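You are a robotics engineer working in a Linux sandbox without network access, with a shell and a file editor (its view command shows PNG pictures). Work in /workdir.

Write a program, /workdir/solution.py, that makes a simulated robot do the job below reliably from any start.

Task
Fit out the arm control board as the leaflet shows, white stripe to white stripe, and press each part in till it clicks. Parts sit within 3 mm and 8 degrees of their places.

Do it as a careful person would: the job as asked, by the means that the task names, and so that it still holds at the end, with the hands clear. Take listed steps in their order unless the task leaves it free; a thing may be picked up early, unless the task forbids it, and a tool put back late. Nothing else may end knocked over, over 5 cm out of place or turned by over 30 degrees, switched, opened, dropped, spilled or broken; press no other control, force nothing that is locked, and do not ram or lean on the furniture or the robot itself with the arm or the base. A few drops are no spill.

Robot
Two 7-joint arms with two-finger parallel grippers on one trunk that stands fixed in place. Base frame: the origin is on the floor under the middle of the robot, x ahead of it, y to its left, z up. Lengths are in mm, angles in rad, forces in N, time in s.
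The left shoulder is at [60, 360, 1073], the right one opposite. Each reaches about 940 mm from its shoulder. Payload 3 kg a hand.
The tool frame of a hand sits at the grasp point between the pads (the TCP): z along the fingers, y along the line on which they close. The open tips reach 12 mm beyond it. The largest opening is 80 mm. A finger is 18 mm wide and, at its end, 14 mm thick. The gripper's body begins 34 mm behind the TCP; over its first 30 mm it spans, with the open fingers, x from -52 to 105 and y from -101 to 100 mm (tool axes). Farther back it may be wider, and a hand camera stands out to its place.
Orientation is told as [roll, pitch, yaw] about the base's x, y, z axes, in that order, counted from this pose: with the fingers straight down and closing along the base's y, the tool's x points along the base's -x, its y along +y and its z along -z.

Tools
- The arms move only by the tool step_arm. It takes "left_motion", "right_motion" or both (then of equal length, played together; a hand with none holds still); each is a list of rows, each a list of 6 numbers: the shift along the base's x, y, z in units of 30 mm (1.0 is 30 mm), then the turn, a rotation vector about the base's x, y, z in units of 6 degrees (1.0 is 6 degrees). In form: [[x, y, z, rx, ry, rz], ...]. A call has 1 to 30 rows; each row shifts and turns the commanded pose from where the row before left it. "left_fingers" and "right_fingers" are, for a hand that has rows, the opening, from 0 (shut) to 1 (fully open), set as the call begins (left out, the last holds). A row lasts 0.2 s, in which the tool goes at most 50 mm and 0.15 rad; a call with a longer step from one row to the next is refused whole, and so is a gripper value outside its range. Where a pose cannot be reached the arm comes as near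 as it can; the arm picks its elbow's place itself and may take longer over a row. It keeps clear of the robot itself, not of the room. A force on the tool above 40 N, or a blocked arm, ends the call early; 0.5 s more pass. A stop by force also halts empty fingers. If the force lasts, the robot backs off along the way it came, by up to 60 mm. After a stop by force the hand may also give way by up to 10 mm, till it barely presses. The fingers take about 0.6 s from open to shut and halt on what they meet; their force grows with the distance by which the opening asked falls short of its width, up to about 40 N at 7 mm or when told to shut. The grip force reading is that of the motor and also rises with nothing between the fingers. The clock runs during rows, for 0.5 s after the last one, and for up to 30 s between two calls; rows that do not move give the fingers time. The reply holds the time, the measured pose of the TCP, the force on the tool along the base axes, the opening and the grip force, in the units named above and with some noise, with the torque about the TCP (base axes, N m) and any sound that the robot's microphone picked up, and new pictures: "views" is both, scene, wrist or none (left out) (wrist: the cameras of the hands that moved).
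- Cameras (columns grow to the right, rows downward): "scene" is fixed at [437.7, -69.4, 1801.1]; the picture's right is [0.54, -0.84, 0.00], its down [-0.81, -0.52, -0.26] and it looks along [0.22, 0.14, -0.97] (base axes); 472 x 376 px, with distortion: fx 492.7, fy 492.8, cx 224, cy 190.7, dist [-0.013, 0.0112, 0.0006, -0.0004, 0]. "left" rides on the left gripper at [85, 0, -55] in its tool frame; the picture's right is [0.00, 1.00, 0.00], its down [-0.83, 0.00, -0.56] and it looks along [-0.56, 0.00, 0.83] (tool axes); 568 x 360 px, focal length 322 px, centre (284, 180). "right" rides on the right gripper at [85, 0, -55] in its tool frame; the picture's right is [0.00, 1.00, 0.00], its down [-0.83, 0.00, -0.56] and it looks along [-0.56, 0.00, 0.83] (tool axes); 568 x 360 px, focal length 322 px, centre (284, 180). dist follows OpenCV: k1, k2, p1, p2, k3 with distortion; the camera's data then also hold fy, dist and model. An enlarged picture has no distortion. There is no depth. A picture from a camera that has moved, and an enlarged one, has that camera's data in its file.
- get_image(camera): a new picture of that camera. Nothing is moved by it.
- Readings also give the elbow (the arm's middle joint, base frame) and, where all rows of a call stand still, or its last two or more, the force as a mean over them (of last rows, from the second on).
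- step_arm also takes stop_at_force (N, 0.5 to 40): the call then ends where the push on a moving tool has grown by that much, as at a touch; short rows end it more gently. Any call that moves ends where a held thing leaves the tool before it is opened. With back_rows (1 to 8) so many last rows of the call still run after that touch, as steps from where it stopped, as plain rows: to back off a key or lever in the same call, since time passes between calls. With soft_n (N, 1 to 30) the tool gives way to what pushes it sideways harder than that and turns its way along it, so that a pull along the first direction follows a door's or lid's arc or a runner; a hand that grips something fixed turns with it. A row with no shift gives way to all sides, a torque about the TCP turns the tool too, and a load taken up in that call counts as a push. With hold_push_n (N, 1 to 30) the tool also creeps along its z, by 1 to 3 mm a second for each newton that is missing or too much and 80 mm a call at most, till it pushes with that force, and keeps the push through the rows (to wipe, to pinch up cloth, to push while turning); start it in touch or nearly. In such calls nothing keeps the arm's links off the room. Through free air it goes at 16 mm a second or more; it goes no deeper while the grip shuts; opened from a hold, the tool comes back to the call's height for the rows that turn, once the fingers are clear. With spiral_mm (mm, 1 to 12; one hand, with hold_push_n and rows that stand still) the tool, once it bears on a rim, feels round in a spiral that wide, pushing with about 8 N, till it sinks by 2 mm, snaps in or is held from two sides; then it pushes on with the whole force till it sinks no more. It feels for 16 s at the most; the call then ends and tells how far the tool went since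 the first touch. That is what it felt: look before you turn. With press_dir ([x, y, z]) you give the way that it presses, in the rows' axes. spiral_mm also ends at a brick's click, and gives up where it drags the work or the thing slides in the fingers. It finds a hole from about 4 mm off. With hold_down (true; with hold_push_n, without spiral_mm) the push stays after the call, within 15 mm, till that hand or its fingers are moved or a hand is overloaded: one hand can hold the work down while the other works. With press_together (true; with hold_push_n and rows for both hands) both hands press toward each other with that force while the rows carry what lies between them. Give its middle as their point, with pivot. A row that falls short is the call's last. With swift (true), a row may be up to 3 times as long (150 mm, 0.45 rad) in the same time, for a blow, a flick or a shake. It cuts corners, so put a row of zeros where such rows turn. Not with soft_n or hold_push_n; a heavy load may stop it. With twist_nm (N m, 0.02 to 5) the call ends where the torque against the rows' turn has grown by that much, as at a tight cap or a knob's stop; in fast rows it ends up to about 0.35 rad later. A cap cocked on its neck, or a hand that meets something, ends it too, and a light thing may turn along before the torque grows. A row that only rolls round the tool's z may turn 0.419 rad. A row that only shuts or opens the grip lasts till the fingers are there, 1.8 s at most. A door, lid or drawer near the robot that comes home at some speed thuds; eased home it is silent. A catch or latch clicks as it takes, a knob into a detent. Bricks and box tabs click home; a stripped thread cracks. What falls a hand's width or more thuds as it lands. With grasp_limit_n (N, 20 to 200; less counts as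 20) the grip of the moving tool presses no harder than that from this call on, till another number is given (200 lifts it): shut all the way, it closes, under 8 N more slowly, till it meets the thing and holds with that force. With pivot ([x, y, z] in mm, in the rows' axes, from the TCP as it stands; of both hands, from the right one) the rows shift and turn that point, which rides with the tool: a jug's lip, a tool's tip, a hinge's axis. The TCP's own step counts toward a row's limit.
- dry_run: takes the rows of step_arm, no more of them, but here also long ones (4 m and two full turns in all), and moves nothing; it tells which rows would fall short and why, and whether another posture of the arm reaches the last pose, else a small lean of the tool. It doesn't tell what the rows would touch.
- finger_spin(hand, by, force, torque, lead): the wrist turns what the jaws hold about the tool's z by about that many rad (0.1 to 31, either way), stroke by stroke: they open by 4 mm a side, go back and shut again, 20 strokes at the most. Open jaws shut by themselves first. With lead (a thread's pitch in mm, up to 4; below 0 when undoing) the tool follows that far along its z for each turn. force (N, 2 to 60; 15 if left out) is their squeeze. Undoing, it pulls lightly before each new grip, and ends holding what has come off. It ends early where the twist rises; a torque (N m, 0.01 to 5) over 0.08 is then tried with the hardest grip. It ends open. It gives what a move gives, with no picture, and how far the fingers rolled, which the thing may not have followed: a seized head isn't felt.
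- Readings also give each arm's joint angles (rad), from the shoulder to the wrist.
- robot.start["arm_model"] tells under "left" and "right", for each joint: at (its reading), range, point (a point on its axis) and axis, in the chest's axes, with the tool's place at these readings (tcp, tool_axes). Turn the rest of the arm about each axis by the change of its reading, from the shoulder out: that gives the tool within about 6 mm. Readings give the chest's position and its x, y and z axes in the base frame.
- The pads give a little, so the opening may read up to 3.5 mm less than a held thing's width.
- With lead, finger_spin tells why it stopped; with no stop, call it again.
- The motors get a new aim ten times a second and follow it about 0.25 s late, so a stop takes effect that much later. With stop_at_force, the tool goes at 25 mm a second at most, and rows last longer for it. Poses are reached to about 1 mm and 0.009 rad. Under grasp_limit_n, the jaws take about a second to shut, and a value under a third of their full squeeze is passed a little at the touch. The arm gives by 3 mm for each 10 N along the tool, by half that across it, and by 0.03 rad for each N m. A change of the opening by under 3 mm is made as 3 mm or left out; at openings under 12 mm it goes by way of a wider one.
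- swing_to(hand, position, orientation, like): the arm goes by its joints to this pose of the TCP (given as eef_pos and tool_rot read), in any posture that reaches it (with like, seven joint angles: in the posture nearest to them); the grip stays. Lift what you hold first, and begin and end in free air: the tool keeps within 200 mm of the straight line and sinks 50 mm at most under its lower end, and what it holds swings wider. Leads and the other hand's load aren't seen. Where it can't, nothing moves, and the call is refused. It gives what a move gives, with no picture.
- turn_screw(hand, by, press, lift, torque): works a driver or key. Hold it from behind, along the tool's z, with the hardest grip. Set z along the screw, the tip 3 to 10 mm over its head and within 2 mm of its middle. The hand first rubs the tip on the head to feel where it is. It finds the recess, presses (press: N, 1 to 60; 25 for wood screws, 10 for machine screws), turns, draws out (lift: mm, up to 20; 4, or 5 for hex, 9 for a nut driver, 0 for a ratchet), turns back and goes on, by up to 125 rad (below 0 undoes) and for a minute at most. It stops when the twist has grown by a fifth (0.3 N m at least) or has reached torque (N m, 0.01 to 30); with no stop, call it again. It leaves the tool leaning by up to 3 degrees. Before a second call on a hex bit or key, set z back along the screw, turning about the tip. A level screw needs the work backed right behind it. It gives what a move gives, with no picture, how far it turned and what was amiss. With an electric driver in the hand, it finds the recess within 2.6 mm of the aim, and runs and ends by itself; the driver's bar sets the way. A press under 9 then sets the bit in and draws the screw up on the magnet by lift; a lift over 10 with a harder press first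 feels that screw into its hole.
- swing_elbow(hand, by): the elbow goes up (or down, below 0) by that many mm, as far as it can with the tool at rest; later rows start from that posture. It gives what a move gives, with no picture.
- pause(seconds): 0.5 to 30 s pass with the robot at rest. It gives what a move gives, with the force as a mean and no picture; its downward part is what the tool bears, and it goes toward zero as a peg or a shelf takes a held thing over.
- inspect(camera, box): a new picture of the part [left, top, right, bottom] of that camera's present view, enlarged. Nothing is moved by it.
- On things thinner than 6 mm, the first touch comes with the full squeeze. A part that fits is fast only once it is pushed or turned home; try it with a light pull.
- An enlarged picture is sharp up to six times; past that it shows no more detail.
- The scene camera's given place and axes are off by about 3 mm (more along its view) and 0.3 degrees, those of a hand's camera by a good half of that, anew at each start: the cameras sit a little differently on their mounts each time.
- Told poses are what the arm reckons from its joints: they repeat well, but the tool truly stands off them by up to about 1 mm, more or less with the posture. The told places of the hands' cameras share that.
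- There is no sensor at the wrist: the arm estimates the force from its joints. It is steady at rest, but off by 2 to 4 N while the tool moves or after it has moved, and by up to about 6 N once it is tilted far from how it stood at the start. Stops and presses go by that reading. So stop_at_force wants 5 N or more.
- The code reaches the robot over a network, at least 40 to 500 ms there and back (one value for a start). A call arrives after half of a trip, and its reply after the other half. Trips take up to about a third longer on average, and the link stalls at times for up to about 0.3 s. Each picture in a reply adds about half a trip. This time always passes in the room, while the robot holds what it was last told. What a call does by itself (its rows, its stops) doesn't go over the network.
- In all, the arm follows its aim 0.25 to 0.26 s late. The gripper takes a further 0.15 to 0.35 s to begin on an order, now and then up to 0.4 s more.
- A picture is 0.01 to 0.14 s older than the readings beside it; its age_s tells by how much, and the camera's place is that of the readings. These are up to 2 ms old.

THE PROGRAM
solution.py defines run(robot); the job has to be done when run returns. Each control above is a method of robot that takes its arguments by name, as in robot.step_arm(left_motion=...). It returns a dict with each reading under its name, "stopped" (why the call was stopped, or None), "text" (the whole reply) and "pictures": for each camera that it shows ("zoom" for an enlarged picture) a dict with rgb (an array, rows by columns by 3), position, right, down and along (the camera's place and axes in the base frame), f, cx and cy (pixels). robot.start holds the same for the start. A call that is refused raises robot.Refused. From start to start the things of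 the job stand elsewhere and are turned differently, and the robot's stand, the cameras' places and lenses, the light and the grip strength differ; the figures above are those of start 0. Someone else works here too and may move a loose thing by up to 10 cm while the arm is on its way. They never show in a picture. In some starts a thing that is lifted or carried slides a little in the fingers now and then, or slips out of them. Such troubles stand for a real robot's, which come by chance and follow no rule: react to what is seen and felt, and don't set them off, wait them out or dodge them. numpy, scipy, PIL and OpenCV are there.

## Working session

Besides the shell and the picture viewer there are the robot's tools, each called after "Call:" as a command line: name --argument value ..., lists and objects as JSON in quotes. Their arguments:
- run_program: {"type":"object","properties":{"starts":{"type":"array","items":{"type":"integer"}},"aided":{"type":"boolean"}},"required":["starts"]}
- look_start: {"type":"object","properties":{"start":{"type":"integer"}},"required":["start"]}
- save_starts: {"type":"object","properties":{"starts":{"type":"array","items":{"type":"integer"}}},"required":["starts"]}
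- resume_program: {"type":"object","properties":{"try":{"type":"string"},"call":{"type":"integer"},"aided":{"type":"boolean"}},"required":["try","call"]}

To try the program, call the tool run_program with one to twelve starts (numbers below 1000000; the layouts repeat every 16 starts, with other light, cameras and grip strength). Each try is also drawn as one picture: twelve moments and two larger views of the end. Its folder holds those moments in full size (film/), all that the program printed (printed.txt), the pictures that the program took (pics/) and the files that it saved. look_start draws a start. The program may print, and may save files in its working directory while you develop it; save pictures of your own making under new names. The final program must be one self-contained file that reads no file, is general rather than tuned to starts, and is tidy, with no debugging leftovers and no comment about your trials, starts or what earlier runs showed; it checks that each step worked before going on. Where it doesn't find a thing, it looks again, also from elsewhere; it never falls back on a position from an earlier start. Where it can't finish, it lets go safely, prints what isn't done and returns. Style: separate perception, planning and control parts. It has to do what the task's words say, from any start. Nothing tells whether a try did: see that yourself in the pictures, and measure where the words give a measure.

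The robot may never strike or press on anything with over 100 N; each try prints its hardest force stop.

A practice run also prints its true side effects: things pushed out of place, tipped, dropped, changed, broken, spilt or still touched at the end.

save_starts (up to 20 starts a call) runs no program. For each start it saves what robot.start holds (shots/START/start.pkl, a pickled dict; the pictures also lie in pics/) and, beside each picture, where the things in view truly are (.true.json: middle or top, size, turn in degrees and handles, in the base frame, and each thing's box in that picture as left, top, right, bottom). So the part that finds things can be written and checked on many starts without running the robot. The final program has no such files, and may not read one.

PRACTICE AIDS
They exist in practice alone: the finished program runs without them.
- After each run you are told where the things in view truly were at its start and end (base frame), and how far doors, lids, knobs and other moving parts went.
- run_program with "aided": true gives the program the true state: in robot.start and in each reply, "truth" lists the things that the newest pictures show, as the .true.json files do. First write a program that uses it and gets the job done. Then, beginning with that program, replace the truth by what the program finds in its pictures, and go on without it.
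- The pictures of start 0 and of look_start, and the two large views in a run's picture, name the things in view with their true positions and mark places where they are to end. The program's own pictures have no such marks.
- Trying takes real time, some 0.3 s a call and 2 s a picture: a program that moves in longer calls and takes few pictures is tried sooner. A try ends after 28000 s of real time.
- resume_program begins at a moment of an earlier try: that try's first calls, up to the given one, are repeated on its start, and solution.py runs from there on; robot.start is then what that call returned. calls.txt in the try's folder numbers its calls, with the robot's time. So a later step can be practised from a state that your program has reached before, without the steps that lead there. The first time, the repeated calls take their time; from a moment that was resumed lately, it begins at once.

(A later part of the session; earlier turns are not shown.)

```bash
cd /workdir; cat src/20_solid.py src/25_kit.py src/27_hand.py
```

```text
# ======================================================================================
# Models
# ======================================================================================

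(MAT, FOAM, TABLE, STEEL, LACQUER, BLACK, WHITE, SILVER, GOLD, GREEN, MOSS, TEAL, PURPLE, RED, YELLOW, CYAN, NAVY,
 HOLLOW, PRINT, OTHER) = range(20)


def block(x, y, z, bevel=0.0, corner=0.0, taper=(0.0, 0.0, 0.0)):
    """Corners of a box with the spans x, y, z; a single number is a width about zero.

    All edges may be bevelled, the upright ones cut off, or the lower end drawn in by (dx, dy) over a height.
    """
    spans = np.array([(-s / 2, s / 2) if np.isscalar(s) else s for s in (x, y, z)], float)
    signs = np.array(list(itertools.product((-1, 1), repeat=3)))
    corners = spans.mean(1) + signs * (spans[:, 1] - spans[:, 0]) / 2
    if bevel:
        return np.vstack([corners - signs * bevel * (1 - keep) for keep in np.eye(3)])
    if corner:
        return np.vstack([corners - signs * corner * cut for cut in np.eye(3)[:2]])
    if taper[2]:
        low = signs[:, 2] < 0
        return np.vstack([corners + low[:, None] * UP * taper[2], (corners - signs * (*taper[:2], 0))[low]])
    return corners


def around(middle, width):
    return middle - width / 2, middle + width / 2


def disc(x, y, radius, z, sides=12):
    angles = np.arange(sides) * 2 * np.pi / sides
    return np.array([(x + radius * np.cos(a), y + radius * np.sin(a), h) for a in angles for h in z])


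class Shape:
    """A rigid thing made of convex solids, each given as (colour, corner points)."""

    def __init__(self, solids, spacing=0.8):
        self.spacing = spacing
        self.colours = np.array([colour for colour, _ in solids] + [OTHER])
        self.corners = np.vstack([points for _, points in solids])
        low, high = self.corners.min(0), self.corners.max(0)
        self.middle = (low + high) / 2
        self.radius = np.linalg.norm(self.corners - self.middle, axis=1).max()
        self.centres = np.array([(points.min(0) + points.max(0)) / 2 for _, points in solids])
        self.radii = np.array([np.linalg.norm(np.ptp(points, axis=0)) / 2 for _, points in solids])
        self.planes, ends, sides, first = [], [], [], 0
        for _, points in solids:
            hull = ConvexHull(points)
            self.planes.append(np.unique(hull.equations.round(6), axis=0))
            for i, neighbours in enumerate(hull.neighbors):
                for k, j in enumerate(neighbours):
                    if i < j and hull.equations[i, :3] @ hull.equations[j, :3] < 0.999:
                        ends.append(first + np.delete(hull.simplices[i], k))
                        sides.append(hull.equations[[i, j], :3])
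            first += len(points)
        ends = np.array(ends)
        lengths = np.linalg.norm(self.corners[ends[:, 1]] - self.corners[ends[:, 0]], axis=1)
        counts = np.round(lengths / spacing - 0.3).astype(int).clip(0)
        edge = np.repeat(np.arange(len(ends)), counts)
        order = np.random.default_rng(0).permutation(len(edge))
        self.shares = np.concatenate([(np.arange(n) + 0.5) / n for n in counts if n])[order, None]
        self.ends = ends[edge[order]]
        start, end = self.corners[self.ends[:, 0]], self.corners[self.ends[:, 1]]
        self.edge_points = start + self.shares * (end - start)
        self.edge_ways = unit(end - start)
        self.edge_sides = np.array(sides)[edge[order]]

    def cast(self, origins, rays):
        """For unit rays: distance to the first hit, with the colour and the normal there."""
        origins = np.broadcast_to(origins, rays.shape)
        along = self.centres @ rays.T - (origins * rays).sum(1)
        away = (self.centres ** 2).sum(1)[:, None] - 2 * self.centres @ origins.T + (origins ** 2).sum(1)
        close = away - along ** 2 < self.radii[:, None] ** 2
        depth, solid, normal = np.full(len(rays), np.inf), np.full(len(rays), -1), np.zeros(rays.shape)
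        for index in np.flatnonzero(close.any(1)):
            which, planes = np.flatnonzero(close[index]), self.planes[index]
            slope = planes[:, :3] @ rays[which].T + 1e-12
            meet = -(planes[:, :3] @ origins[which].T + planes[:, 3:]) / slope
            entries = np.where(slope < 0, meet, -np.inf)
            entry = entries.max(0)
            hit = (entry < np.where(slope > 0, meet, np.inf).min(0)) & (entry < depth[which]) & (entry > 0)
            which = which[hit]
            depth[which], solid[which], normal[which] = entry[hit], index, planes[entries[:, hit].argmax(0), :3]
        return depth, self.colours[solid], normal


def pair(offset):
    return -offset, offset


def prong(colour, x, width, thickness, taper):
    return colour, block(around(x, width), thickness, (-PIN_LENGTH, 0), taper=taper)


def motor_plug():
    solids = [(GREEN, block(22, 10, (0, 15), bevel=0.6)),
              prong(GREEN, -4.6, 9.2, 5, (0.8, 0.8, 1.5)), prong(GREEN, 6.7, 5, 5, (0.8, 0.8, 1.5))]
    for x in (np.arange(4) - 1.5) * 5.05:
        solids += [(MOSS, block(around(x, 3.5), (5, 5.05), (6, 10.5))), (SILVER, disc(x, 0, 1.95, (15, 15.15), 8))]
    return solids


def carrier(colour, width, length, row, pins):
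    """A small circuit board on two rows of pins, with its white stripe."""
    solids = [(colour, block(width, length, (2.5, 4.1))),
              (WHITE, block(width - 0.2, (0.1 - length / 2, 4.1 - length / 2), (4.1, 4.2)))]
    for x in pair(row):
        solids.append((BLACK, block(around(x, 2.5), pins * 2.54, (0, 2.5))))
        solids += [(GOLD, block(around(x, 0.85), around(y, 0.85), (-PIN_LENGTH, 5)))
                   for y in (np.arange(pins) - (pins - 1) / 2) * 2.54]
    return solids


def driver(colour):
    fins = [(colour, block(around(x, 1.4), (-5, 9), (7, 16))) for x in (np.arange(5) - 2) * 2.9]
    return carrier(colour, 16, 23, 6.35, 8) + [(colour, block(13, (-5, 9), (4.1, 7)))] + fins


def relay():
    blades = [prong(SILVER, x, 1.3, 8, (0.35, 0.35, 1.5)) for x in pair(6)]
    return [(NAVY, block(19, 15.4, (0, 16), bevel=0.6))] + blades


def fuse(colour):
    blades = [prong(SILVER, x, 5.1, 0.8, (0.25, 0.25, 1.5)) for x in pair(4.75)]
    return [(colour, block(18.9, 4.4, (0, 10.4), bevel=0.4)), (colour, block(19, 5.4, (10.4, 13), bevel=0.4))] + blades


def fan():
    solids = [(BLACK, block(86, 40, (22, 24.6), corner=2.6)), (BLACK, block(40, 40, (24.6, 34.7), corner=2.6))]
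    for x in pair(40):
        solids += [(BLACK, block(around(x, 5.8), 19.8, (0, 22))), prong(BLACK, x, 3, 14, (0.65, 0.65, 1.5))]
    return solids + [(SILVER, disc(x, y, 2, (34.7, 35.1), 8)) for x in pair(16) for y in pair(16)]


def arming_plug():
    round_ = np.arange(6) * np.pi / 3
    wire = 4.9 + 1.8 * np.cos(round_)
    rings = [np.column_stack([wire * np.cos(a), 1.8 * np.sin(round_), 18 + wire * np.sin(a)])
             for a in np.linspace(-0.5, np.pi + 0.5, 8)]
    return [(YELLOW, block(20, 10.1, (0, 16.1), bevel=1.1)), prong(YELLOW, -4, 7.4, 6.1, (0.8, 0.8, 1.6)),
            prong(YELLOW, 5.8, 4.1, 4.1, (0.8, 0.8, 1.6))] + [(RED, np.vstack(two)) for two in zip(rings, rings[1:])]


@dataclass(eq=False)
class Kind:
    """A kind of part.  Its frame lies under its body: pins down, stripe toward -y, wide prong toward -x.

    hull: boxes that enclose it.  grips: boxes that the pads may squeeze, each with the axes on which they may.
    """
    name: str
    solids: list
    colour: int
    hull: list
    grips: list
    keyed: bool = True

    @cached_property
    def shape(self):
        return Shape(self.solids)

    @cached_property
    def boxes(self):
        return Boxes.from_limits(self.hull)


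def module(name, solids, colour, width, length, row, pins, top):
    board = (*pair(width / 2), *pair(length / 2), 2.5, 4.1)
    rows = [(*around(x, 2.5), *pair(pins * 1.27), 0, 2.5) for x in pair(row)]
    rows += [(*around(x, 1), *pair(pins * 1.27 - 0.8), -PIN_LENGTH, 0) for x in pair(row)]
    return Kind(name, solids, colour, [top, board] + rows, [(top, "xy"), (board, "xy")])


def canned(name, colour, width, length, row, pins, can):
    solids = carrier(colour, width, length, row, pins) + [(SILVER, block(13, can, (4.1, 10), bevel=0.4))]
    return module(name, solids, colour, width, length, row, pins, (-6.5, 6.5, *can, 4.1, 10))


def plain(name, solids, colour, body, others, keyed=True):
    return Kind(name, solids, colour, [body] + others, [(body, "xy")], keyed)


PIN_LENGTH = 6.0
HEAT_SINK = (-6.5, 6.5, -5, 9, 4.1, 16)
FUSE_BODY, FUSE_BLADES = (-9.5, 9.5, -2.6, 2.6, 0, 13), [(-7.3, 7.3, -0.5, 0.5, -6, 0)]
FAN_BODY, FAN_PLATE = (-20, 20, -20, 20, 22, 35), (-43, 43, -20, 20, 22, 24.6)
FAN_LEGS = [(*around(x, 6), -10, 10, 0, 22) for x in pair(40)]

MOTOR_PLUG = plain("motor plug", motor_plug(), GREEN, (-11, 11, -5, 5, 0, 15), [(-9.2, 9.2, -2.5, 2.5, -6, 0)])
PURPLE_DRIVER = module("purple stepper driver", driver(PURPLE), PURPLE, 16, 23, 6.35, 8, HEAT_SINK)
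RED_DRIVER = module("red stepper driver", driver(RED), RED, 16, 23, 6.35, 8, HEAT_SINK)
NETWORK = canned("network module", TEAL, 20, 30, 7.62, 8, (-1.1, 11.9))
PROCESSOR = canned("processor module", BLACK, 23, 42, 8.89, 14, (-7.1, 18.1))
RELAY = plain("relay", relay(), NAVY, (-9.5, 9.5, -7.7, 7.7, 0, 16), [(-6.7, 6.7, -4, 4, -6, 0)], keyed=False)
RED_FUSE = plain("10 A fuse", fuse(RED), RED, FUSE_BODY, FUSE_BLADES, keyed=False)
BLUE_FUSE = plain("15 A fuse", fuse(CYAN), CYAN, FUSE_BODY, FUSE_BLADES, keyed=False)
FAN = Kind("fan", fan(), BLACK,
           [FAN_BODY, FAN_PLATE] + FAN_LEGS + [(*around(x, 3), -7, 7, -6, 0) for x in pair(40)],
           [(FAN_BODY, "xyz")] + [(leg, "xy") for leg in FAN_LEGS], keyed=False)
ARMING_PLUG = plain("arming plug", arming_plug(), YELLOW, (-10, 10, -5, 5, 0, 16),
                    [(-7.7, 7.9, -3, 3, -6, 0), (-6.7, 6.7, -1.8, 1.8, 16, 24.7)])
KINDS = (MOTOR_PLUG, PURPLE_DRIVER, RED_DRIVER, NETWORK, PROCESSOR, RELAY, RED_FUSE, BLUE_FUSE, FAN, ARMING_PLUG)

# The board's frame lies in the middle of its top face: x away from the robot, y to the left.
SOCKET_HEIGHT = 6.8
PLATE_TOP, FOAM_TOP, MAT_TOP, TABLE_TOP = -11.7, -6.0, -20.0, -22.0
AXIS_ROWS = (78, 38, -2, -42)
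FOAM_PADS = [(-163, 110, 143.8, 260, MAT_TOP, FOAM_TOP), (-163, 110, -260, -143.8, MAT_TOP, FOAM_TOP),
             (-177.6, -141.8, -55.7, 55.7, MAT_TOP, FOAM_TOP)]
CIRCUIT_LIMITS = (-70, 70, -105, 105, -1.6, 0)
PLATE_LIMITS = (-85.3, 85.3, -121.2, 121.2, MAT_TOP, PLATE_TOP)
MAT_LIMITS = (-230, 135, -300, 300, TABLE_TOP - 30, MAT_TOP)
TABLE_LIMITS = (-250, 450, -900, 900, TABLE_TOP - 120, TABLE_TOP)


def sockets():
    """Colour and limits of each socket."""
    rows = [(GREEN, 54, y, 9, 22.6) for y in AXIS_ROWS]
    rows += [(BLACK, 14, y + side, 24.2, 5.3) for y in AXIS_ROWS for side in pair(6.35)]
    rows += [(BLACK, -40, 78 + side, 39.5, 5.3) for side in pair(8.89)]
    rows += [(BLACK, -44, 33 + side, 24.2, 5.3) for side in pair(7.62)]
    rows += [(BLACK, -44, y + side, 12, 5.2) for y in (-12, -52) for side in pair(6)]
    rows += [(WHITE, 14, y, 18, 7) for y in (58, -22)] + [(WHITE, x, -84, 5.2, 18.7) for x in (20, -12)]
    rows += [(YELLOW, 54, -80, 10.2, 11.4), (YELLOW, 54, -89.8, 8.2, 8.2)]
    return [(colour, (*around(x, depth), *around(y, width), 0, SOCKET_HEIGHT)) for colour, x, y, depth, width in rows]


def board_solids():
    stripes = [(-2.5, y, 18) for y in AXIS_ROWS] + [(-63.8, 78, 23), (-61.8, 33, 20)]
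    solids = [slab(LACQUER, CIRCUIT_LIMITS), slab(STEEL, PLATE_LIMITS)]
    solids += [(WHITE, block(around(x, 4), around(y, width), (0, 0.1))) for x, y, width in stripes]
    for colour, limits in sockets():
        solids.append(slab(colour, limits))
        if colour in (BLACK, WHITE):
            solids.append(slab(HOLLOW, np.add(limits, (0.75, -0.75, 0.75, -0.75, SOCKET_HEIGHT - 0.1, 0.02))))
    return solids


def slab(colour, limits):
    return colour, block(*np.reshape(limits, (3, 2)))


BOARD = Shape(board_solids(), spacing=1.5)
PADS = Shape([slab(FOAM, limits) for limits in FOAM_PADS], spacing=4)
STUD = PRINT, disc(114, -280, 7, (MAT_TOP, MAT_TOP + 2))
GROUND = Shape([slab(MAT, MAT_LIMITS), slab(TABLE, TABLE_LIMITS), STUD], spacing=100)

# The leaflet's frame lies in the middle of its lower edge, z up its slope.  Its dark drawings are (y, z, width, height).
LEAFLET_LEAN = 30.0
LEAFLET_LIMITS = (0, 150, -212, 212, 0, 308)
LEAFLET = Shape([slab(PRINT, (0, 3, *LEAFLET_LIMITS[2:]))], spacing=100)
DRAWINGS = ((152, 231, 74, 50), (100, 55, 92, 62), (-102, 48, 96, 67))


@dataclass(eq=False)
class Seat:
    kind: Kind
    x: float
    y: float

    def poses(self, board):
        """The poses in which the part sits rightly."""
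        return board @ pose((self.x, self.y, SOCKET_HEIGHT), turn("z", [-90] if self.kind.keyed else [-90, 90]))

    def __str__(self):
        return f"{self.kind.name} at ({self.x}, {self.y}) on the board"


# The leaflet's steps, in their order.
STEPS = (
    [Seat(MOTOR_PLUG, 54, y) for y in AXIS_ROWS],
    [Seat(kind, 14, y) for kind, y in zip((PURPLE_DRIVER, PURPLE_DRIVER, RED_DRIVER, PURPLE_DRIVER), AXIS_ROWS)],
    [Seat(PROCESSOR, -40, 78), Seat(NETWORK, -44, 33)],
    [Seat(RELAY, -44, -12), Seat(RELAY, -44, -52)],
    [Seat(RED_FUSE, 20, -84), Seat(BLUE_FUSE, -12, -84)],
    [Seat(FAN, 14, 18)],
    [Seat(ARMING_PLUG, 54, -84)],
)

# The hand, in its tool frame.
TIP, PAD_BACK, PAD_HALF, WIDEST = 12.0, -5.7, 8.8, 80.0
DOWNWARD = np.diag([-1.0, 1.0, -1.0])
FINGER = np.array([(-6.6, 6.6, 0, 14.3, 10, TIP), (-PAD_HALF, PAD_HALF, 0, 14.3, PAD_BACK, 10),
                   (-10, 10, 8, 21.5, -15, PAD_BACK), (-11.2, 11.2, 12.5, 29, -37, -15)])
PALM = np.array([(-23, 23, -103, 103, -100, -36), (-53, -26, -17, 17, -87, -47), (74, 112, -14, 14, -86, -48),
                 (23, 80, -5, 5, -104, -64), (-48, 48, -48, 48, -215, -100), (-50, 10, -90, 90, -150, -105)], float)


def hand_limits(opening, travel=0.0):
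    """Limits of the boxes of hands, the fingers' first; these also fill the travel over which each one closes."""
    opening, travel = np.broadcast_arrays(np.asarray(opening, float), travel)
    fingers = np.broadcast_to(FINGER, opening.shape + FINGER.shape).copy()
    fingers[..., 2] += (opening / 2 - travel)[..., None]
    fingers[..., 3] += (opening / 2)[..., None]
    mirrored = fingers * (1, 1, -1, -1, 1, 1)
    both = np.stack([fingers, mirrored], -2).reshape(opening.shape + (8, 6))
    return np.concatenate([both, np.broadcast_to(PALM, opening.shape + PALM.shape)], -2)


def hand_boxes(opening, travel=0.0):
    return Boxes.from_limits(hand_limits(opening, travel))


def finger_solids(opening):
    """Both fingers; each solid is given by its rings of (half width, inner face, outer face, z)."""
    tip = ((8.8, 9.2), (7.25, 10.75), (5.4, 11.8))
    finger = ((BLACK, [(x, 0, 9.43, z) for x, z in ((8.77, -5.64), *tip)]),
              (WHITE, [(x, 9.43, 14.27, z) for x, z in ((8.85, -6), *tip)]),
              (WHITE, [(8.85, 8.1, 14.27, -6), (11.1, 17.6, 29.1, -24)]))
    return [(colour, np.array([(x, side * (opening / 2 + y), z) for half, *faces, z in rings
                               for x in pair(half) for y in faces]))
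            for colour, rings in finger for side in (-1, 1)]


@cache
def finger_shape(opening):
    return Shape(finger_solids(opening))


@cache
def hand_shape(opening):
    """The hand, to tell what it hides."""
    rest = [slab(OTHER, limits) for limits in hand_limits(opening)[6:]]
    return Shape(finger_solids(opening) + rest, spacing=50)
```

```bash
cd /workdir; cat src/30_see.py src/35_recognise.py src/37_find.py src/40_bench.py
```

```text
# ======================================================================================
# Perception
# ======================================================================================

# A tint is (log R/G, log B/G).  Glare and shade spread each colour along a line of tints.
# Rows: colour, how usual it is, the line's two ends, scatter, darkest and brightest value (the mat's green is 100).
SWATCHES = (
    (MAT, 1.0, (-0.26, 0.24), (-0.30, 0.27), 0.022, 50, 185),
    (MAT, 0.8, (-0.18, 0.18), (-0.30, 0.27), 0.03, 15, 80),
    (FOAM, 1.0, (0.29, 0.08), (0.34, 0.07), 0.03, 40, 270),
    (FOAM, 0.6, (0.12, 0.15), (0.38, 0.06), 0.06, 20, 130),
    (TABLE, 1.0, (0.0, 0.0), (0.01, -0.02), 0.025, 60, 280),
    (STEEL, 1.0, (0.0, 0.0), (-0.03, 0.03), 0.03, 20, 260),
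    (STEEL, 0.5, (0.0, 0.0), (-0.25, 0.22), 0.04, 15, 130),
    (LACQUER, 1.0, (-0.46, -0.22), (-0.95, -0.35), 0.05, 35, 110),
    (LACQUER, 1.0, (-0.15, -0.06), (-0.46, -0.22), 0.04, 55, 190),
    (LACQUER, 0.7, (0.0, 0.0), (-0.15, -0.06), 0.03, 130, 280),
    (MOSS, 1.0, (-0.15, -0.11), (-0.5, -0.42), 0.04, 25, 85),
    (MOSS, 0.3, (-0.05, -0.04), (-0.3, -0.25), 0.04, 70, 150),
    (BLACK, 1.0, (0.0, 0.0), (-0.03, 0.02), 0.04, 0, 72),
    (BLACK, 0.3, (0.0, 0.0), (-0.02, 0.01), 0.03, 0, 150),
    (BLACK, 0.3, (0.1, -0.2), (-0.2, 0.2), 0.12, 0, 50),
    (WHITE, 1.0, (0.0, 0.0), (-0.02, 0.01), 0.035, 90, 400),
    (SILVER, 1.0, (0.0, -0.02), (-0.03, 0.03), 0.05, 50, 400),
    (SILVER, 0.3, (0.0, 0.0), (-0.6, 0.6), 0.08, 15, 170),
    (SILVER, 0.1, (0.0, 0.0), (0.01, 0.0), 0.7, 15, 170),
    (GOLD, 1.0, (0.08, -0.3), (0.2, -0.8), 0.08, 40, 280),
    (GOLD, 0.25, (-0.05, 0.0), (0.2, -0.3), 0.18, 30, 300),
    (GREEN, 1.0, (-0.58, -0.41), (-0.84, -0.58), 0.05, 45, 210),
    (GREEN, 0.7, (-0.6, -0.2), (-0.75, -0.45), 0.09, 25, 100),
    (GREEN, 0.4, (-0.3, -0.22), (-0.58, -0.41), 0.04, 130, 250),
    (TEAL, 1.0, (-0.4, 0.0), (-0.88, 0.0), 0.05, 25, 120),
    (TEAL, 0.5, (-0.08, 0.0), (-0.4, 0.0), 0.035, 70, 190),
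    (PURPLE, 1.0, (0.35, 0.65), (0.6, 1.0), 0.11, 20, 270),
    (PURPLE, 0.5, (0.15, 0.35), (0.35, 0.65), 0.1, 15, 300),
    (RED, 1.0, (0.85, 0.0), (1.7, -0.28), 0.13, 30, 300),
    (RED, 0.6, (0.48, 0.0), (0.85, 0.0), 0.06, 130, 320),
    (RED, 0.6, (0.6, 0.2), (1.0, 0.05), 0.12, 15, 100),
    (YELLOW, 1.0, (0.16, -1.0), (0.18, -2.6), 0.09, 45, 260),
    (YELLOW, 0.5, (0.15, -0.55), (0.16, -1.0), 0.08, 30, 280),
    (CYAN, 1.0, (-0.55, 0.37), (-0.98, 0.45), 0.045, 35, 220),
    (CYAN, 0.5, (-0.27, 0.25), (-0.55, 0.37), 0.03, 175, 260),
    (NAVY, 1.0, (-0.4, 0.52), (-0.9, 0.7), 0.055, 20, 220),
    (NAVY, 0.6, (-0.25, 0.38), (-0.4, 0.52), 0.04, 15, 240),
    (HOLLOW, 1.0, (0.0, 0.0), (0.01, 0.0), 0.6, 0, 400),
)
MAT_TINT, TINTS, VALUES = np.array([-0.29, 0.27]), 104, 24


def tint_of(rgb):
    logs = np.log(np.asarray(rgb, np.float32) + 8)
    return logs[..., [0, 2]] - logs[..., 1:2]


def shade_of(rgb):
    """Row of the colour table for each pixel."""
    tints = (np.arcsinh(tint_of(rgb) / 0.4) * 20 + TINTS / 2).astype(np.int32).clip(0, TINTS - 1)
    values = (np.log(rgb.max(-1) / 8 + 1) * 6).astype(np.int32).clip(0, VALUES - 1)
    return (tints[..., 0] * TINTS + tints[..., 1]) * VALUES + values


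@cache
def colour_table():
    """How well each shade suits each colour."""
    steps = 0.4 * np.sinh((np.arange(TINTS) + 0.5 - TINTS / 2) / 20)
    tint = np.stack(np.meshgrid(steps, steps, indexing="ij"), -1).reshape(-1, 1, 2)
    value = 8 * np.exp((np.arange(VALUES) + 0.5) / 6)
    table = np.zeros((TINTS ** 2 * VALUES, OTHER + 1), np.float32)
    for colour, usual, start, end, scatter, darkest, brightest in SWATCHES:
        along = np.subtract(end, start)
        share = np.clip((tint - start) @ along / (along @ along), 0, 1)
        off = np.linalg.norm(tint - start - share[..., None] * along, axis=2) / (scatter + 1.2 / value)
        beyond = np.maximum(np.log((darkest + 8) / value), np.log(value / (brightest + 8))).clip(0)
        suits = usual * np.exp(-0.5 * (off - 0.7).clip(0) ** 2 - 0.5 * (beyond / 0.18) ** 2)
        table[:, colour] = np.maximum(table[:, colour], suits.ravel())
    return table


def white_balance(rgb):
    """Gains that give the blue mat, which fills much of the picture, its usual colour."""
    pixels = cv2.blur(rgb, (5, 5))[::3, ::3].reshape(-1, 3)
    tints, middle = tint_of(pixels), np.array([-0.22, 0.18])
    for radius in (0.25, 0.15, 0.1, 0.06, 0.06):
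        on_mat = np.linalg.norm(tints - middle, axis=1) < radius
        if on_mat.mean() < 0.01:
            return None
        middle = np.median(tints[on_mat], 0)
    red, blue = np.exp(MAT_TINT - middle)
    return np.array([red, 1, blue], np.float32) * 100 / np.median(pixels[on_mat, 1]).astype(np.float32)


class View:
    """A picture with the pose of its camera; screens are the (shape, pose) pairs that may hide things in it."""

    def __init__(self, picture, camera, gains, screens=(), ground=()):
        self.rgb, self.focal = picture["rgb"], picture["f"]
        self.centre = np.array([picture["cx"], picture["cy"]]) - 0.5
        self.size = np.array(self.rgb.shape[1::-1])
        self.camera, self.gains, self.screens, self.ground = camera, gains, list(screens), list(ground)
        self.blurred = {}

    @property
    def eye(self):
        return self.camera[:3, 3]

    def among(self, bodies):
        """The same view, with more things known to be there."""
        view = copy.copy(self)
        view.screens = self.screens + list(bodies)
        return view

    def project(self, points):
        local = (points - self.eye) @ self.camera[:3, :3]
        return self.centre + self.focal * local[..., :2] / np.maximum(local[..., 2:], 1e-3)

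    def shows(self, points, border=2):
        pixels = self.project(points)
        return ((pixels >= border) & (pixels < self.size - border)).all(-1)

    def grain(self, point):
        """Size of a pixel at a point."""
        return (point - self.eye) @ self.camera[:3, 2] / self.focal

    def sample(self, points, step):
        """Colours at a 2-D array of points that lie about step apart."""
        blur = int(np.clip(np.round(2 * np.log2(step / self.grain(points.reshape(-1, 3)[0]))), 0, 8))
        if blur not in self.blurred:
            self.blurred[blur] = cv2.GaussianBlur(self.rgb * self.gains, (0, 0), 0.5 * 2 ** (blur / 2))
        pixels = self.project(points).astype(np.float32)
        return cv2.remap(self.blurred[blur], pixels, None, cv2.INTER_LINEAR, borderMode=cv2.BORDER_REPLICATE)

    def cast(self, rays, bodies):
        """Distance to the nearest of the bodies along each ray from the camera, and its colour."""
        depth, colour = np.full(len(rays), np.inf), np.full(len(rays), OTHER)
        for shape, frame in bodies:
            found, tint, _ = shape.cast(apply(inverse(frame), self.eye), rays @ frame[:3, :3])
            colour, depth = np.where(found < depth, tint, colour), np.minimum(found, depth)
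        return depth, colour


class Scan:
    """Lines across the edges of a shape in one view, with the evidence for the edge at each step along them."""

    STEPS = np.arange(-15, 16)

    def __init__(self, view, shape, frame, reach, count):
        grain = view.grain(apply(frame, shape.middle))
        self.step = max(reach / 12, 0.6 * grain)
        self.noise = 0.07 + 0.35 * grain
        eye = apply(inverse(frame), view.eye)
        sight = shape.edge_points - eye
        facing = (shape.edge_sides @ sight[:, :, None] < 0).any((1, 2))
        shown = np.flatnonzero(facing & view.shows(apply(frame, shape.edge_points), 4))
        self.index, self.length = shown[:count], shape.spacing * max(len(shown) / count, 1)
        across, colours = self._visible(view, shape, frame, eye, max(0.3, 1.2 * grain))
        self.local = shape.edge_points[self.index]
        self.points, self.across = apply(frame, self.local), across @ frame[:3, :3].T
        self.offsets = self.STEPS[3:-3] * self.step
        self.evidence = self._evidence(view, colours) if len(self.index) else np.zeros((0, len(self.offsets)))

    def _visible(self, view, shape, frame, eye, aside):
        """Keeps the edge points that nothing hides and that part unlike faces; gives the colours on both sides."""
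        sight = shape.edge_points[self.index] - eye
        across = np.cross(unit(sight), shape.edge_ways[self.index])
        broadside = np.linalg.norm(across, axis=1) > 0.3
        across = unit(across)
        rays = unit(np.vstack([sight, sight - aside * across, sight + aside * across]))
        depth, colours, normals = shape.cast(eye, rays)
        screen = view.cast(rays @ frame[:3, :3].T, view.screens)[0].reshape(3, -1)
        distance = np.linalg.norm(sight, axis=1)
        colours, normals = colours.reshape(3, -1)[1:], normals.reshape(3, -1, 3)[1:]
        seen = (depth[:len(sight)] > distance - 0.15) & (screen.min(0) > distance - 0.5)
        parting = (colours[0] != colours[1]) | (((normals[0] * normals[1]).sum(1) < 0.8) & (colours[0] != OTHER))
        keep = broadside & seen & parting
        self.index = self.index[keep]
        return across[keep], colours[:, keep]

    def _evidence(self, view, colours):
        rgb = view.sample(self.points[:, None] + self.STEPS[:, None] * self.step * self.across[:, None], self.step)
        slope = np.linalg.norm(rgb[:, 2:] - rgb[:, :-2], axis=2)
        peak = cv2.dilate(slope, np.ones((1, 5)))[:, 2:-2] + 1e-3
        floor = 1.5 + 2.5 * np.percentile(slope, 35) + 0.04 * rgb[:, 3:-3].max(2)
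        edge = (slope[:, 2:-2] / peak) ** 4 * peak ** 3 / (peak ** 3 + floor ** 3)
        shades = shade_of(rgb)
        for own, other, side in zip(colours, colours[::-1], (shades[:, :-6], shades[:, 6:])):
            suits = colour_table()[side, np.where(own == OTHER, other, own)[:, None]]
            edge *= np.where((own == OTHER)[:, None], 1 - 0.7 * suits, 0.1 + 0.9 * np.sqrt(suits))
        self.weights = np.where(colours[0] == colours[1], 0.4, 1.0)
        return edge

    def match(self, frame, shift, spread):
        """For each line, how far its edge lies from that of the shape at this pose, and the trust in that."""
        points = apply(frame, self.local)
        gap = self.offsets - ((points + shift - self.points) * self.across).sum(1)[:, None]
        belief = self.evidence * np.exp(-0.5 * (gap / spread) ** 2)
        total = belief.sum(1) + 1e-9
        return points, (belief * gap).sum(1) / total, total / (total + 0.25)


@dataclass
class Fit:
    """A fitted pose, the shift of each view, and the lengths of edge that were looked for and found."""
    pose: np.ndarray
    shifts: np.ndarray
    asked: float
    found: float

    @property
    def support(self):
        return self.found / max(self.asked, 15)


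def fit(shape, frame, views, reaches=(3.0, 1.4, 0.7), doubt=(8, 8, 8, 25, 25, 25), axes=np.eye(3), slack=0.5,
        count=500):
    """Moves a shape from a first guess till its edges lie on those in the views.

    The doubt in the guess is given in mm and degrees along some axes; each view may be off by about slack.
    """
    guess, shifts = frame, np.zeros((len(views), 3))
    spin = np.kron(np.eye(2), axes)
    anchor = spin @ np.diag(1 / np.r_[doubt[:3], np.radians(doubt[3:])] ** 2) @ spin.T
    for reach in reaches:
        scans = [Scan(view, shape, shifted(frame, shift), reach, count) for view, shift in zip(views, shifts)]
        for spread in (5.0, 4.0, 3.0, 2.5, 2.0, 1.5, 1.2):
            middle = apply(frame, shape.middle)
            normal = np.diag(np.r_[np.zeros(6), np.full(shifts.size, slack ** -2.0)])
            normal[:6, :6] = anchor
            back = np.r_[apply(guess, shape.middle) - middle, rotvec(guess[:3, :3] @ frame[:3, :3].T)]
            pull = np.r_[anchor @ back, -shifts.ravel() / slack ** 2]
            found = asked = 0.0
            for k, scan in enumerate(scans):
                if not len(scan.index):
                    continue
                points, gap, trust = scan.match(frame, shifts[k], spread * scan.step)
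                trust *= scan.weights
                found, asked = found + trust.sum() * scan.length, asked + scan.weights.sum() * scan.length
                rows = np.hstack([scan.across, np.cross(points - middle, scan.across), scan.across])
                weighed = rows.T * trust * 20 / (max(len(gap), 60) * max(scan.noise, scan.step / 2) ** 2)
                slots = np.r_[0:6, 6 + 3 * k:9 + 3 * k]
                normal[np.ix_(slots, slots)] += weighed @ rows
                pull[slots] += weighed @ gap
            move = np.linalg.solve(normal, pull) * (1.5 if spread > 2.2 else 1.0)
            rotation = from_rotvec(move[3:6])
            frame = pose(middle + move[:3] - rotation @ middle, rotation) @ frame
            shifts += move[6:].reshape(-1, 3)
    return Fit(frame, shifts, asked, found)


def mingled_colours():
    """For a surface of each colour, how readily other colours show on it: print, holes, shade."""
    table = np.eye(OTHER + 1, dtype=np.float32)
    table[LACQUER, [WHITE, BLACK, MOSS, GOLD, GREEN]] = 0.6, 0.4, 0.4, 0.2, 0.2
    table[FOAM, BLACK] = 0.15
    table[HOLLOW] = table[BLACK] + table[LACQUER]
    table[PRINT] = 0.6
    table[OTHER, [SILVER, BLACK, TABLE, LACQUER]] = 1, 1, 1, 0.5
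    return table


MINGLED = mingled_colours()


class Patch:
    """A flat grid of points in a view; at each, the log odds of every colour against what is known to be there."""

    def __init__(self, view, frame, half_size, step):
        self.view, self.frame, self.step = view, frame, step
        across, down = np.meshgrid(*(np.arange(-n, n + 1) * step for n in np.round(np.divide(half_size, step))))
        self.points = apply(frame, np.stack([across, down, 0 * down], -1))
        self.rays = unit(self.points - view.eye)
        depth, colour = view.cast(self.rays.reshape(-1, 3), view.screens + view.ground)
        self.depth = np.where(view.shows(self.points), depth.reshape(down.shape), 0)
        spread = 2 * round(1.8 / step) + 1
        expected = cv2.dilate(MINGLED[colour.reshape(down.shape)], np.ones((spread, spread)))
        self.suits = colour_table()[shade_of(view.sample(self.points, step))]
        self.odds = np.log((self.suits + 0.04) / ((self.suits * expected).max(2, keepdims=True) + 0.04))
        self.odds[self.depth < np.linalg.norm(self.points - view.eye, axis=2) - 30] = 0

    @staticmethod
    def facing(view, point, radius, step):
        sight = unit(point - view.eye)
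        right = unit(np.cross(view.camera[:3, 1], sight))
        return Patch(view, pose(point, np.column_stack([right, np.cross(sight, right), sight])), (radius, radius), step)

    def covered(self, shape, frame):
        """Rows, columns and colours of the grid points at which a shape at this pose would be seen."""
        eye, sight = apply(inverse(frame), self.view.eye), apply(frame, shape.middle) - self.view.eye
        rows, columns = np.nonzero(self.rays @ sight > np.sqrt(max(sight @ sight - shape.radius ** 2, 0)))
        depth, colours, _ = shape.cast(eye, self.rays[rows, columns] @ frame[:3, :3])
        seen = depth < np.minimum(self.depth[rows, columns] + 1.5, 1e4)
        return rows[seen], columns[seen], colours[seen]


class Gallery:
    """Small pictures of a kind of part from all sides, one layer for each of its colours."""

    HALF, SHIFT, ROLLS, SIDES = 11, 8, 36, 300

    def __init__(self, shape):
        self.step = shape.radius / (self.HALF - 0.2)
        self.colours = np.unique(shape.colours[:-1])
        height, angle = np.linspace(-1, 1, 2 * self.SIDES + 1)[1::2], np.arange(self.SIDES) * np.pi * (3 - 5 ** 0.5)
        sights = np.column_stack([np.cos(angle), np.sin(angle), height / np.sqrt(1 - height ** 2)])
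        sights = unit(sights)
        rights = unit(np.cross(sights, UP))
        self.axes = np.stack([rights, np.cross(sights, rights), sights], -1)
        ticks = np.arange(-self.HALF, self.HALF + 1)
        self.inside = np.hypot(*np.meshgrid(ticks, ticks)) <= self.HALF
        cells = np.stack(np.meshgrid(ticks, ticks), -1)[self.inside]
        spots = (cells[:, None] + np.array([(-1, -3), (3, -1), (1, 3), (-3, 1)]) / 8).reshape(-1, 2) * self.step
        layers = []
        for axes in np.array_split(self.axes, 30):
            origins = shape.middle + spots @ np.swapaxes(axes[..., :2], 1, 2) - 100 * axes[:, None, :, 2]
            seen = shape.cast(origins.reshape(-1, 3), np.repeat(axes[..., 2], len(spots), 0))[1]
            layers.append((seen.reshape(len(axes), -1, 4, 1) == self.colours).mean(2, dtype=np.float32))
        self.pictures = np.concatenate(layers).reshape(self.SIDES, -1)
        self.area = self.pictures.sum(1).max()

    def bound(self, patch):
        """A score that no match in the patch exceeds."""
        near = np.linalg.norm(patch.points - patch.frame[:3, 3], axis=2) < (self.HALF + self.SHIFT) * self.step
        odds = np.sort(patch.odds[near][:, self.colours].max(1).clip(0))
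        return odds[-int(self.area * (self.step / patch.step) ** 2):].sum() * patch.step ** 2

    def match(self, patch):
        """For each roll and side: the rotation of the part, its best score, and where its middle then appears."""
        odds = cv2.GaussianBlur(patch.odds[..., self.colours], (0, 0), 0.4 * self.step / patch.step)
        ticks = np.arange(-self.HALF - self.SHIFT, self.HALF + self.SHIFT + 1)
        grid = np.stack(np.meshgrid(ticks, ticks), -1) * self.step
        shifts = grid[self.HALF:-self.HALF, self.HALF:-self.HALF]
        tried = np.linalg.norm(shifts, axis=2) <= (self.SHIFT + 0.01) * self.step
        rows, columns = (a[:, None] + b for a, b in zip(np.nonzero(tried), np.nonzero(self.inside)))
        windows = rows * len(ticks) + columns
        rolls = turn("z", np.arange(self.ROLLS) * 360 / self.ROLLS)
        scores, places = [], []
        for roll in rolls:
            pixels = (grid @ roll[:2, :2].T / patch.step + len(odds) // 2).astype(np.float32)
            turned = cv2.remap(odds, pixels, None, cv2.INTER_LINEAR).reshape(len(ticks) ** 2, -1)
            table = turned.take(windows, 0).reshape(len(windows), -1) @ self.pictures.T
            scores.append(table.max(0) * self.step ** 2)
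            places.append(apply(patch.frame, shifts[tried][table.argmax(0)] @ roll[:, :2].T))
        rotations = (patch.frame[:3, :3] @ rolls)[:, None] @ np.swapaxes(self.axes, 1, 2)
        return rotations, np.array(scores), np.array(places)

    def nearest(self, patch, rotations):
        """Roll and side under which a patch shows the part at each of these rotations."""
        local = patch.frame[:3, :3].T @ rotations
        side = (local[..., 2, :] @ self.axes[..., 2].T).argmax(-1)
        right = (local @ self.axes[side][..., :1])[..., 0]
        roll = np.round(np.arctan2(right[..., 1], right[..., 0]) / (2 * np.pi) * self.ROLLS).astype(int)
        return roll % self.ROLLS, side


@cache
def gallery(kind):
    return Gallery(kind.shape)


def guesses(kind, patches, count=5):
    """Rough poses of a part in some patches, each with its score, best first."""
    matches = [gallery(kind).match(patch) for patch in patches]
    rotations = matches[0][0].reshape(-1, 3, 3)
    cells = [gallery(kind).nearest(patch, rotations) for patch in patches]
    total = sum(scores[cell] for (_, scores, _), cell in zip(matches, cells))
    found = []
    for _ in range(count):
        best = total.argmax()
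        normal, pull = 0.002 * np.eye(3), 0.002 * patches[0].frame[:3, 3]
        for patch, (_, _, places), (roll, side) in zip(patches, matches, cells):
            ray = unit(places[roll[best], side[best]] - patch.view.eye)
            across = np.eye(3) - np.outer(ray, ray)
            normal, pull = normal + across, pull + across @ patch.view.eye
        middle = np.linalg.solve(normal, pull)
        found.append((total[best], pose(middle - rotations[best] @ kind.shape.middle, rotations[best])))
        total[(rotations * rotations[best]).sum((1, 2)) > 1 + 2 * np.cos(np.radians(35))] = -np.inf
    return found


@dataclass(eq=False)
class Part:
    """A part with its pose; the rest tells how well the pictures bore that out."""
    kind: Kind
    pose: np.ndarray
    score: float = 0.0
    support: float = 0.0
    likeness: float = 0.0
    area: float = 0.0

    @property
    def middle(self):
        return apply(self.pose, self.kind.shape.middle)

    @property
    def boxes(self):
        return self.kind.boxes.placed(self.pose)

    @property
    def body(self):
        return self.kind.shape, self.pose


def measure(kind, guess, patches, **options):
    """Fits a part to the edges in some patches, and scores it by edges and colours."""
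    fitted = fit(kind.shape, guess, [patch.view for patch in patches], **options)
    score, area, alike = 6 * (fitted.found - 0.35 * fitted.asked), 0.0, 0.0
    for patch, shift in zip(patches, fitted.shifts):
        cells = patch.covered(kind.shape, shifted(fitted.pose, shift))
        score += patch.odds[cells].sum() * patch.step ** 2
        alike += patch.suits[cells].sum() * patch.step ** 2
        area += len(cells[0]) * patch.step ** 2
    return Part(kind, fitted.pose, score, fitted.support, alike / max(area, 1), area / len(patches))


def lookalikes(part, patches):
    """Poses in which a part looks much the same: turned over, or slid by one pin."""
    kind, middle = part.kind, part.kind.shape.middle
    turns = [turn("x", 180)] + [turn(axis, 180) for axis in "yz" if kind.keyed]
    if kind is RELAY:
        turns, middle = turns + [turn("z", 90), turn("x", 90), turn("x", -90)], kind.boxes.centre[0]
    elif kind in (MOTOR_PLUG, RED_FUSE, BLUE_FUSE):
        turns += [turn("y", 90), turn("y", -90)]
    poses = [part.pose @ pose(middle - rotation @ middle, rotation) for rotation in turns]
    if GOLD in kind.shape.colours:
        slides = [2.54 * part.pose[:3, 1]] + [3.4 * patch.frame[:3, 2] for patch in patches[:2] if patches[1:]]
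        poses += [shifted(part.pose, way) for slide in slides for way in pair(slide)]
    return poses


def best_of(parts):
    return max(parts, key=lambda part: part.score, default=None)


def recognise(views, point, kinds):
    """The part of one of these kinds that best explains the views around a point."""
    patches = {}
    for large in {kind is FAN for kind in kinds}:
        patches[large] = [Patch.facing(view, point, *((90, 1.2) if large else (44, 0.55))) for view in views]
    bounds = {kind: sum(gallery(kind).bound(patch) for patch in patches[kind is FAN]) for kind in kinds}
    rough = []
    for kind in sorted(kinds, key=bounds.get, reverse=True):
        if bounds[kind] > max([100] + [0.9 * score for score, _, _ in rough]):
            rough += [(score, kind, guess) for score, guess in guesses(kind, patches[kind is FAN])]
    rough = sorted(rough, key=lambda entry: -entry[0])[:8]
    parts = []
    for score, kind, guess in rough:
        if score > max(0.6 * rough[0][0], 50):
            reaches = (8, 3.5, 1.5, 0.8) if kind is FAN else (3, 1.5, 0.8)
            parts.append(measure(kind, guess, patches[kind is FAN], reaches=reaches))
    for _ in range(3):
        best = best_of(parts)
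        if best is None:
            return None
        shown = patches[best.kind is FAN]
        parts += [measure(best.kind, guess, shown) for guess in [best.pose] + lookalikes(best, shown)]
        if best_of(parts).score < 1.03 * best.score:
            break
    recognise.parts=parts;recognise.rough=rough
    return best_of(parts)


def strange_spots(view, board, middle, half_size):
    """Points on the bench, with their strengths, where a view shows something that is not known to be there."""
    patch = Patch(view, board @ pose((*middle, MAT_TOP + 11)), half_size, 1.2)
    local = apply(inverse(board), patch.points)
    on_bench = (local[..., 0] > -258) & (local[..., 0] < 175) & (np.abs(local[..., 1]) < 378)
    strange = (patch.odds[..., BLACK:HOLLOW].max(2) > 1.7) & on_bench
    strange = cv2.morphologyEx(strange.astype(np.uint8), cv2.MORPH_OPEN, np.ones((3, 3)))
    strength = cv2.GaussianBlur(strange.astype(np.float32), (0, 0), 5)
    peaks = (strength >= cv2.dilate(strength, np.ones((13, 13)))) & (strength > 0.1)
    return list(zip(strength[peaks], patch.points[peaks]))


def find_board(view, height):
    """Rough pose of the circuit board, as the green oblong in a view from above; None if there is none."""
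    step = 3.0
    x, y = np.meshgrid(np.arange(350, 900, step), np.arange(-330, 330, step), indexing="ij")
    points = np.stack([x, y, np.full(x.shape, height)], -1)
    tint = tint_of(view.sample(points, step))
    green = ((tint[..., 0] < -0.09) & (tint[..., 1] < -0.03) & view.shows(points)).astype(np.float32)
    best = (0.45, None)
    for yaw in range(-20, 21, 4):
        ticks = np.arange(-52, 53) * step
        along, across = np.abs(np.stack(np.meshgrid(ticks, ticks, indexing="ij"), -1) @ turn("z", yaw)[:2, :2]).T
        inside, rim = (along.T < 70) & (across.T < 105), (along.T < 85) & (across.T < 120)
        kernel = inside / inside.sum() - (rim & ~inside) / (rim & ~inside).sum()
        score = cv2.filter2D(green, -1, kernel.astype(np.float32), borderType=cv2.BORDER_CONSTANT)
        if score.max() > best[0]:
            best = score.max(), pose(points.reshape(-1, 3)[score.argmax()], turn("z", yaw))
    return best[1]


def find_leaflet(view, board):
    """Pose of the leaflet behind the board, by its dark drawings; None if they are not seen."""
    step = 5.0
    y, z = np.meshgrid(np.arange(-400, 401, step), np.arange(0, 300, step))
    cells = np.stack([0 * y, y, z], -1)
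    card = np.abs(y[0]) <= 205
    dark = sum((np.abs(y - a) < w / 2) & (np.abs(z - b) < h / 2) for a, b, w, h in DRAWINGS)[:, card].astype(np.float32)
    best = (0.33, None)
    for x, yaw in itertools.product(np.arange(110, 290, 4.0), np.arange(-24, 25, 2.0)):
        frame = board @ pose((x, 0, TABLE_TOP), turn("z", yaw) @ turn("y", LEAFLET_LEAN))
        points = apply(frame, cells)
        grey = view.sample(points, step).max(2)
        score = cv2.matchTemplate(-grey, dark, cv2.TM_CCOEFF_NORMED)[0]
        if score.max() > best[0]:
            best = score.max(), frame @ pose((0, y[0, score.argmax()] + 205, 0))
    return best[1]


@dataclass
class Bench:
    """What is known of the work place."""
    board: np.ndarray = None
    leaflet: np.ndarray = None
    loose: list = field(default_factory=list)
    fitted: list = field(default_factory=list)

    def fixtures(self):
        if self.board is None:
            return Boxes.from_limits([(250, 1500, -900, 900, 0, 850), (680, 1500, -900, 900, 0, 1020)])
        neighbours = [(-250, 450, side * 425, side * 900, MAT_TOP, 60) for side in (-1, 1)]
        limits = [TABLE_LIMITS, MAT_LIMITS, PLATE_LIMITS, np.add(CIRCUIT_LIMITS, (0, 0, 0, 0, PLATE_TOP, 0.5)),
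                  (430, 900, -900, 900, -100, 900), *FOAM_PADS, *neighbours, *(limits for _, limits in sockets())]
        if self.leaflet is None:
            frame = self.board @ pose((130, 0, TABLE_TOP), turn("y", LEAFLET_LEAN))
            leaflet = Boxes.from_limits([np.multiply(LEAFLET_LIMITS, (1, 1, 1.8, 1.8, 1, 1))]).placed(frame)
        else:
            leaflet = Boxes.from_limits([np.add(LEAFLET_LIMITS, (-4, 0, -6, 6, 0, 6))]).placed(self.leaflet)
        return Boxes.join([Boxes.from_limits(limits).placed(self.board), leaflet])

    def parts(self, without=()):
        return [part for part in self.loose + self.fitted if part not in without]

    def obstacles(self, without=()):
        return Boxes.join([self.fixtures()] + [part.boxes for part in self.parts(without)])

    def screens(self):
        """The fixed things that stand up from the table."""
        known = ((BOARD, self.board), (PADS, self.board), (LEAFLET, self.leaflet))
        return [body for body in known if body[1] is not None]

    def ground(self):
        return [] if self.board is None else [(GROUND, self.board)]

    def bodies(self, without=()):
        return [part.body for part in self.parts(without)]
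```

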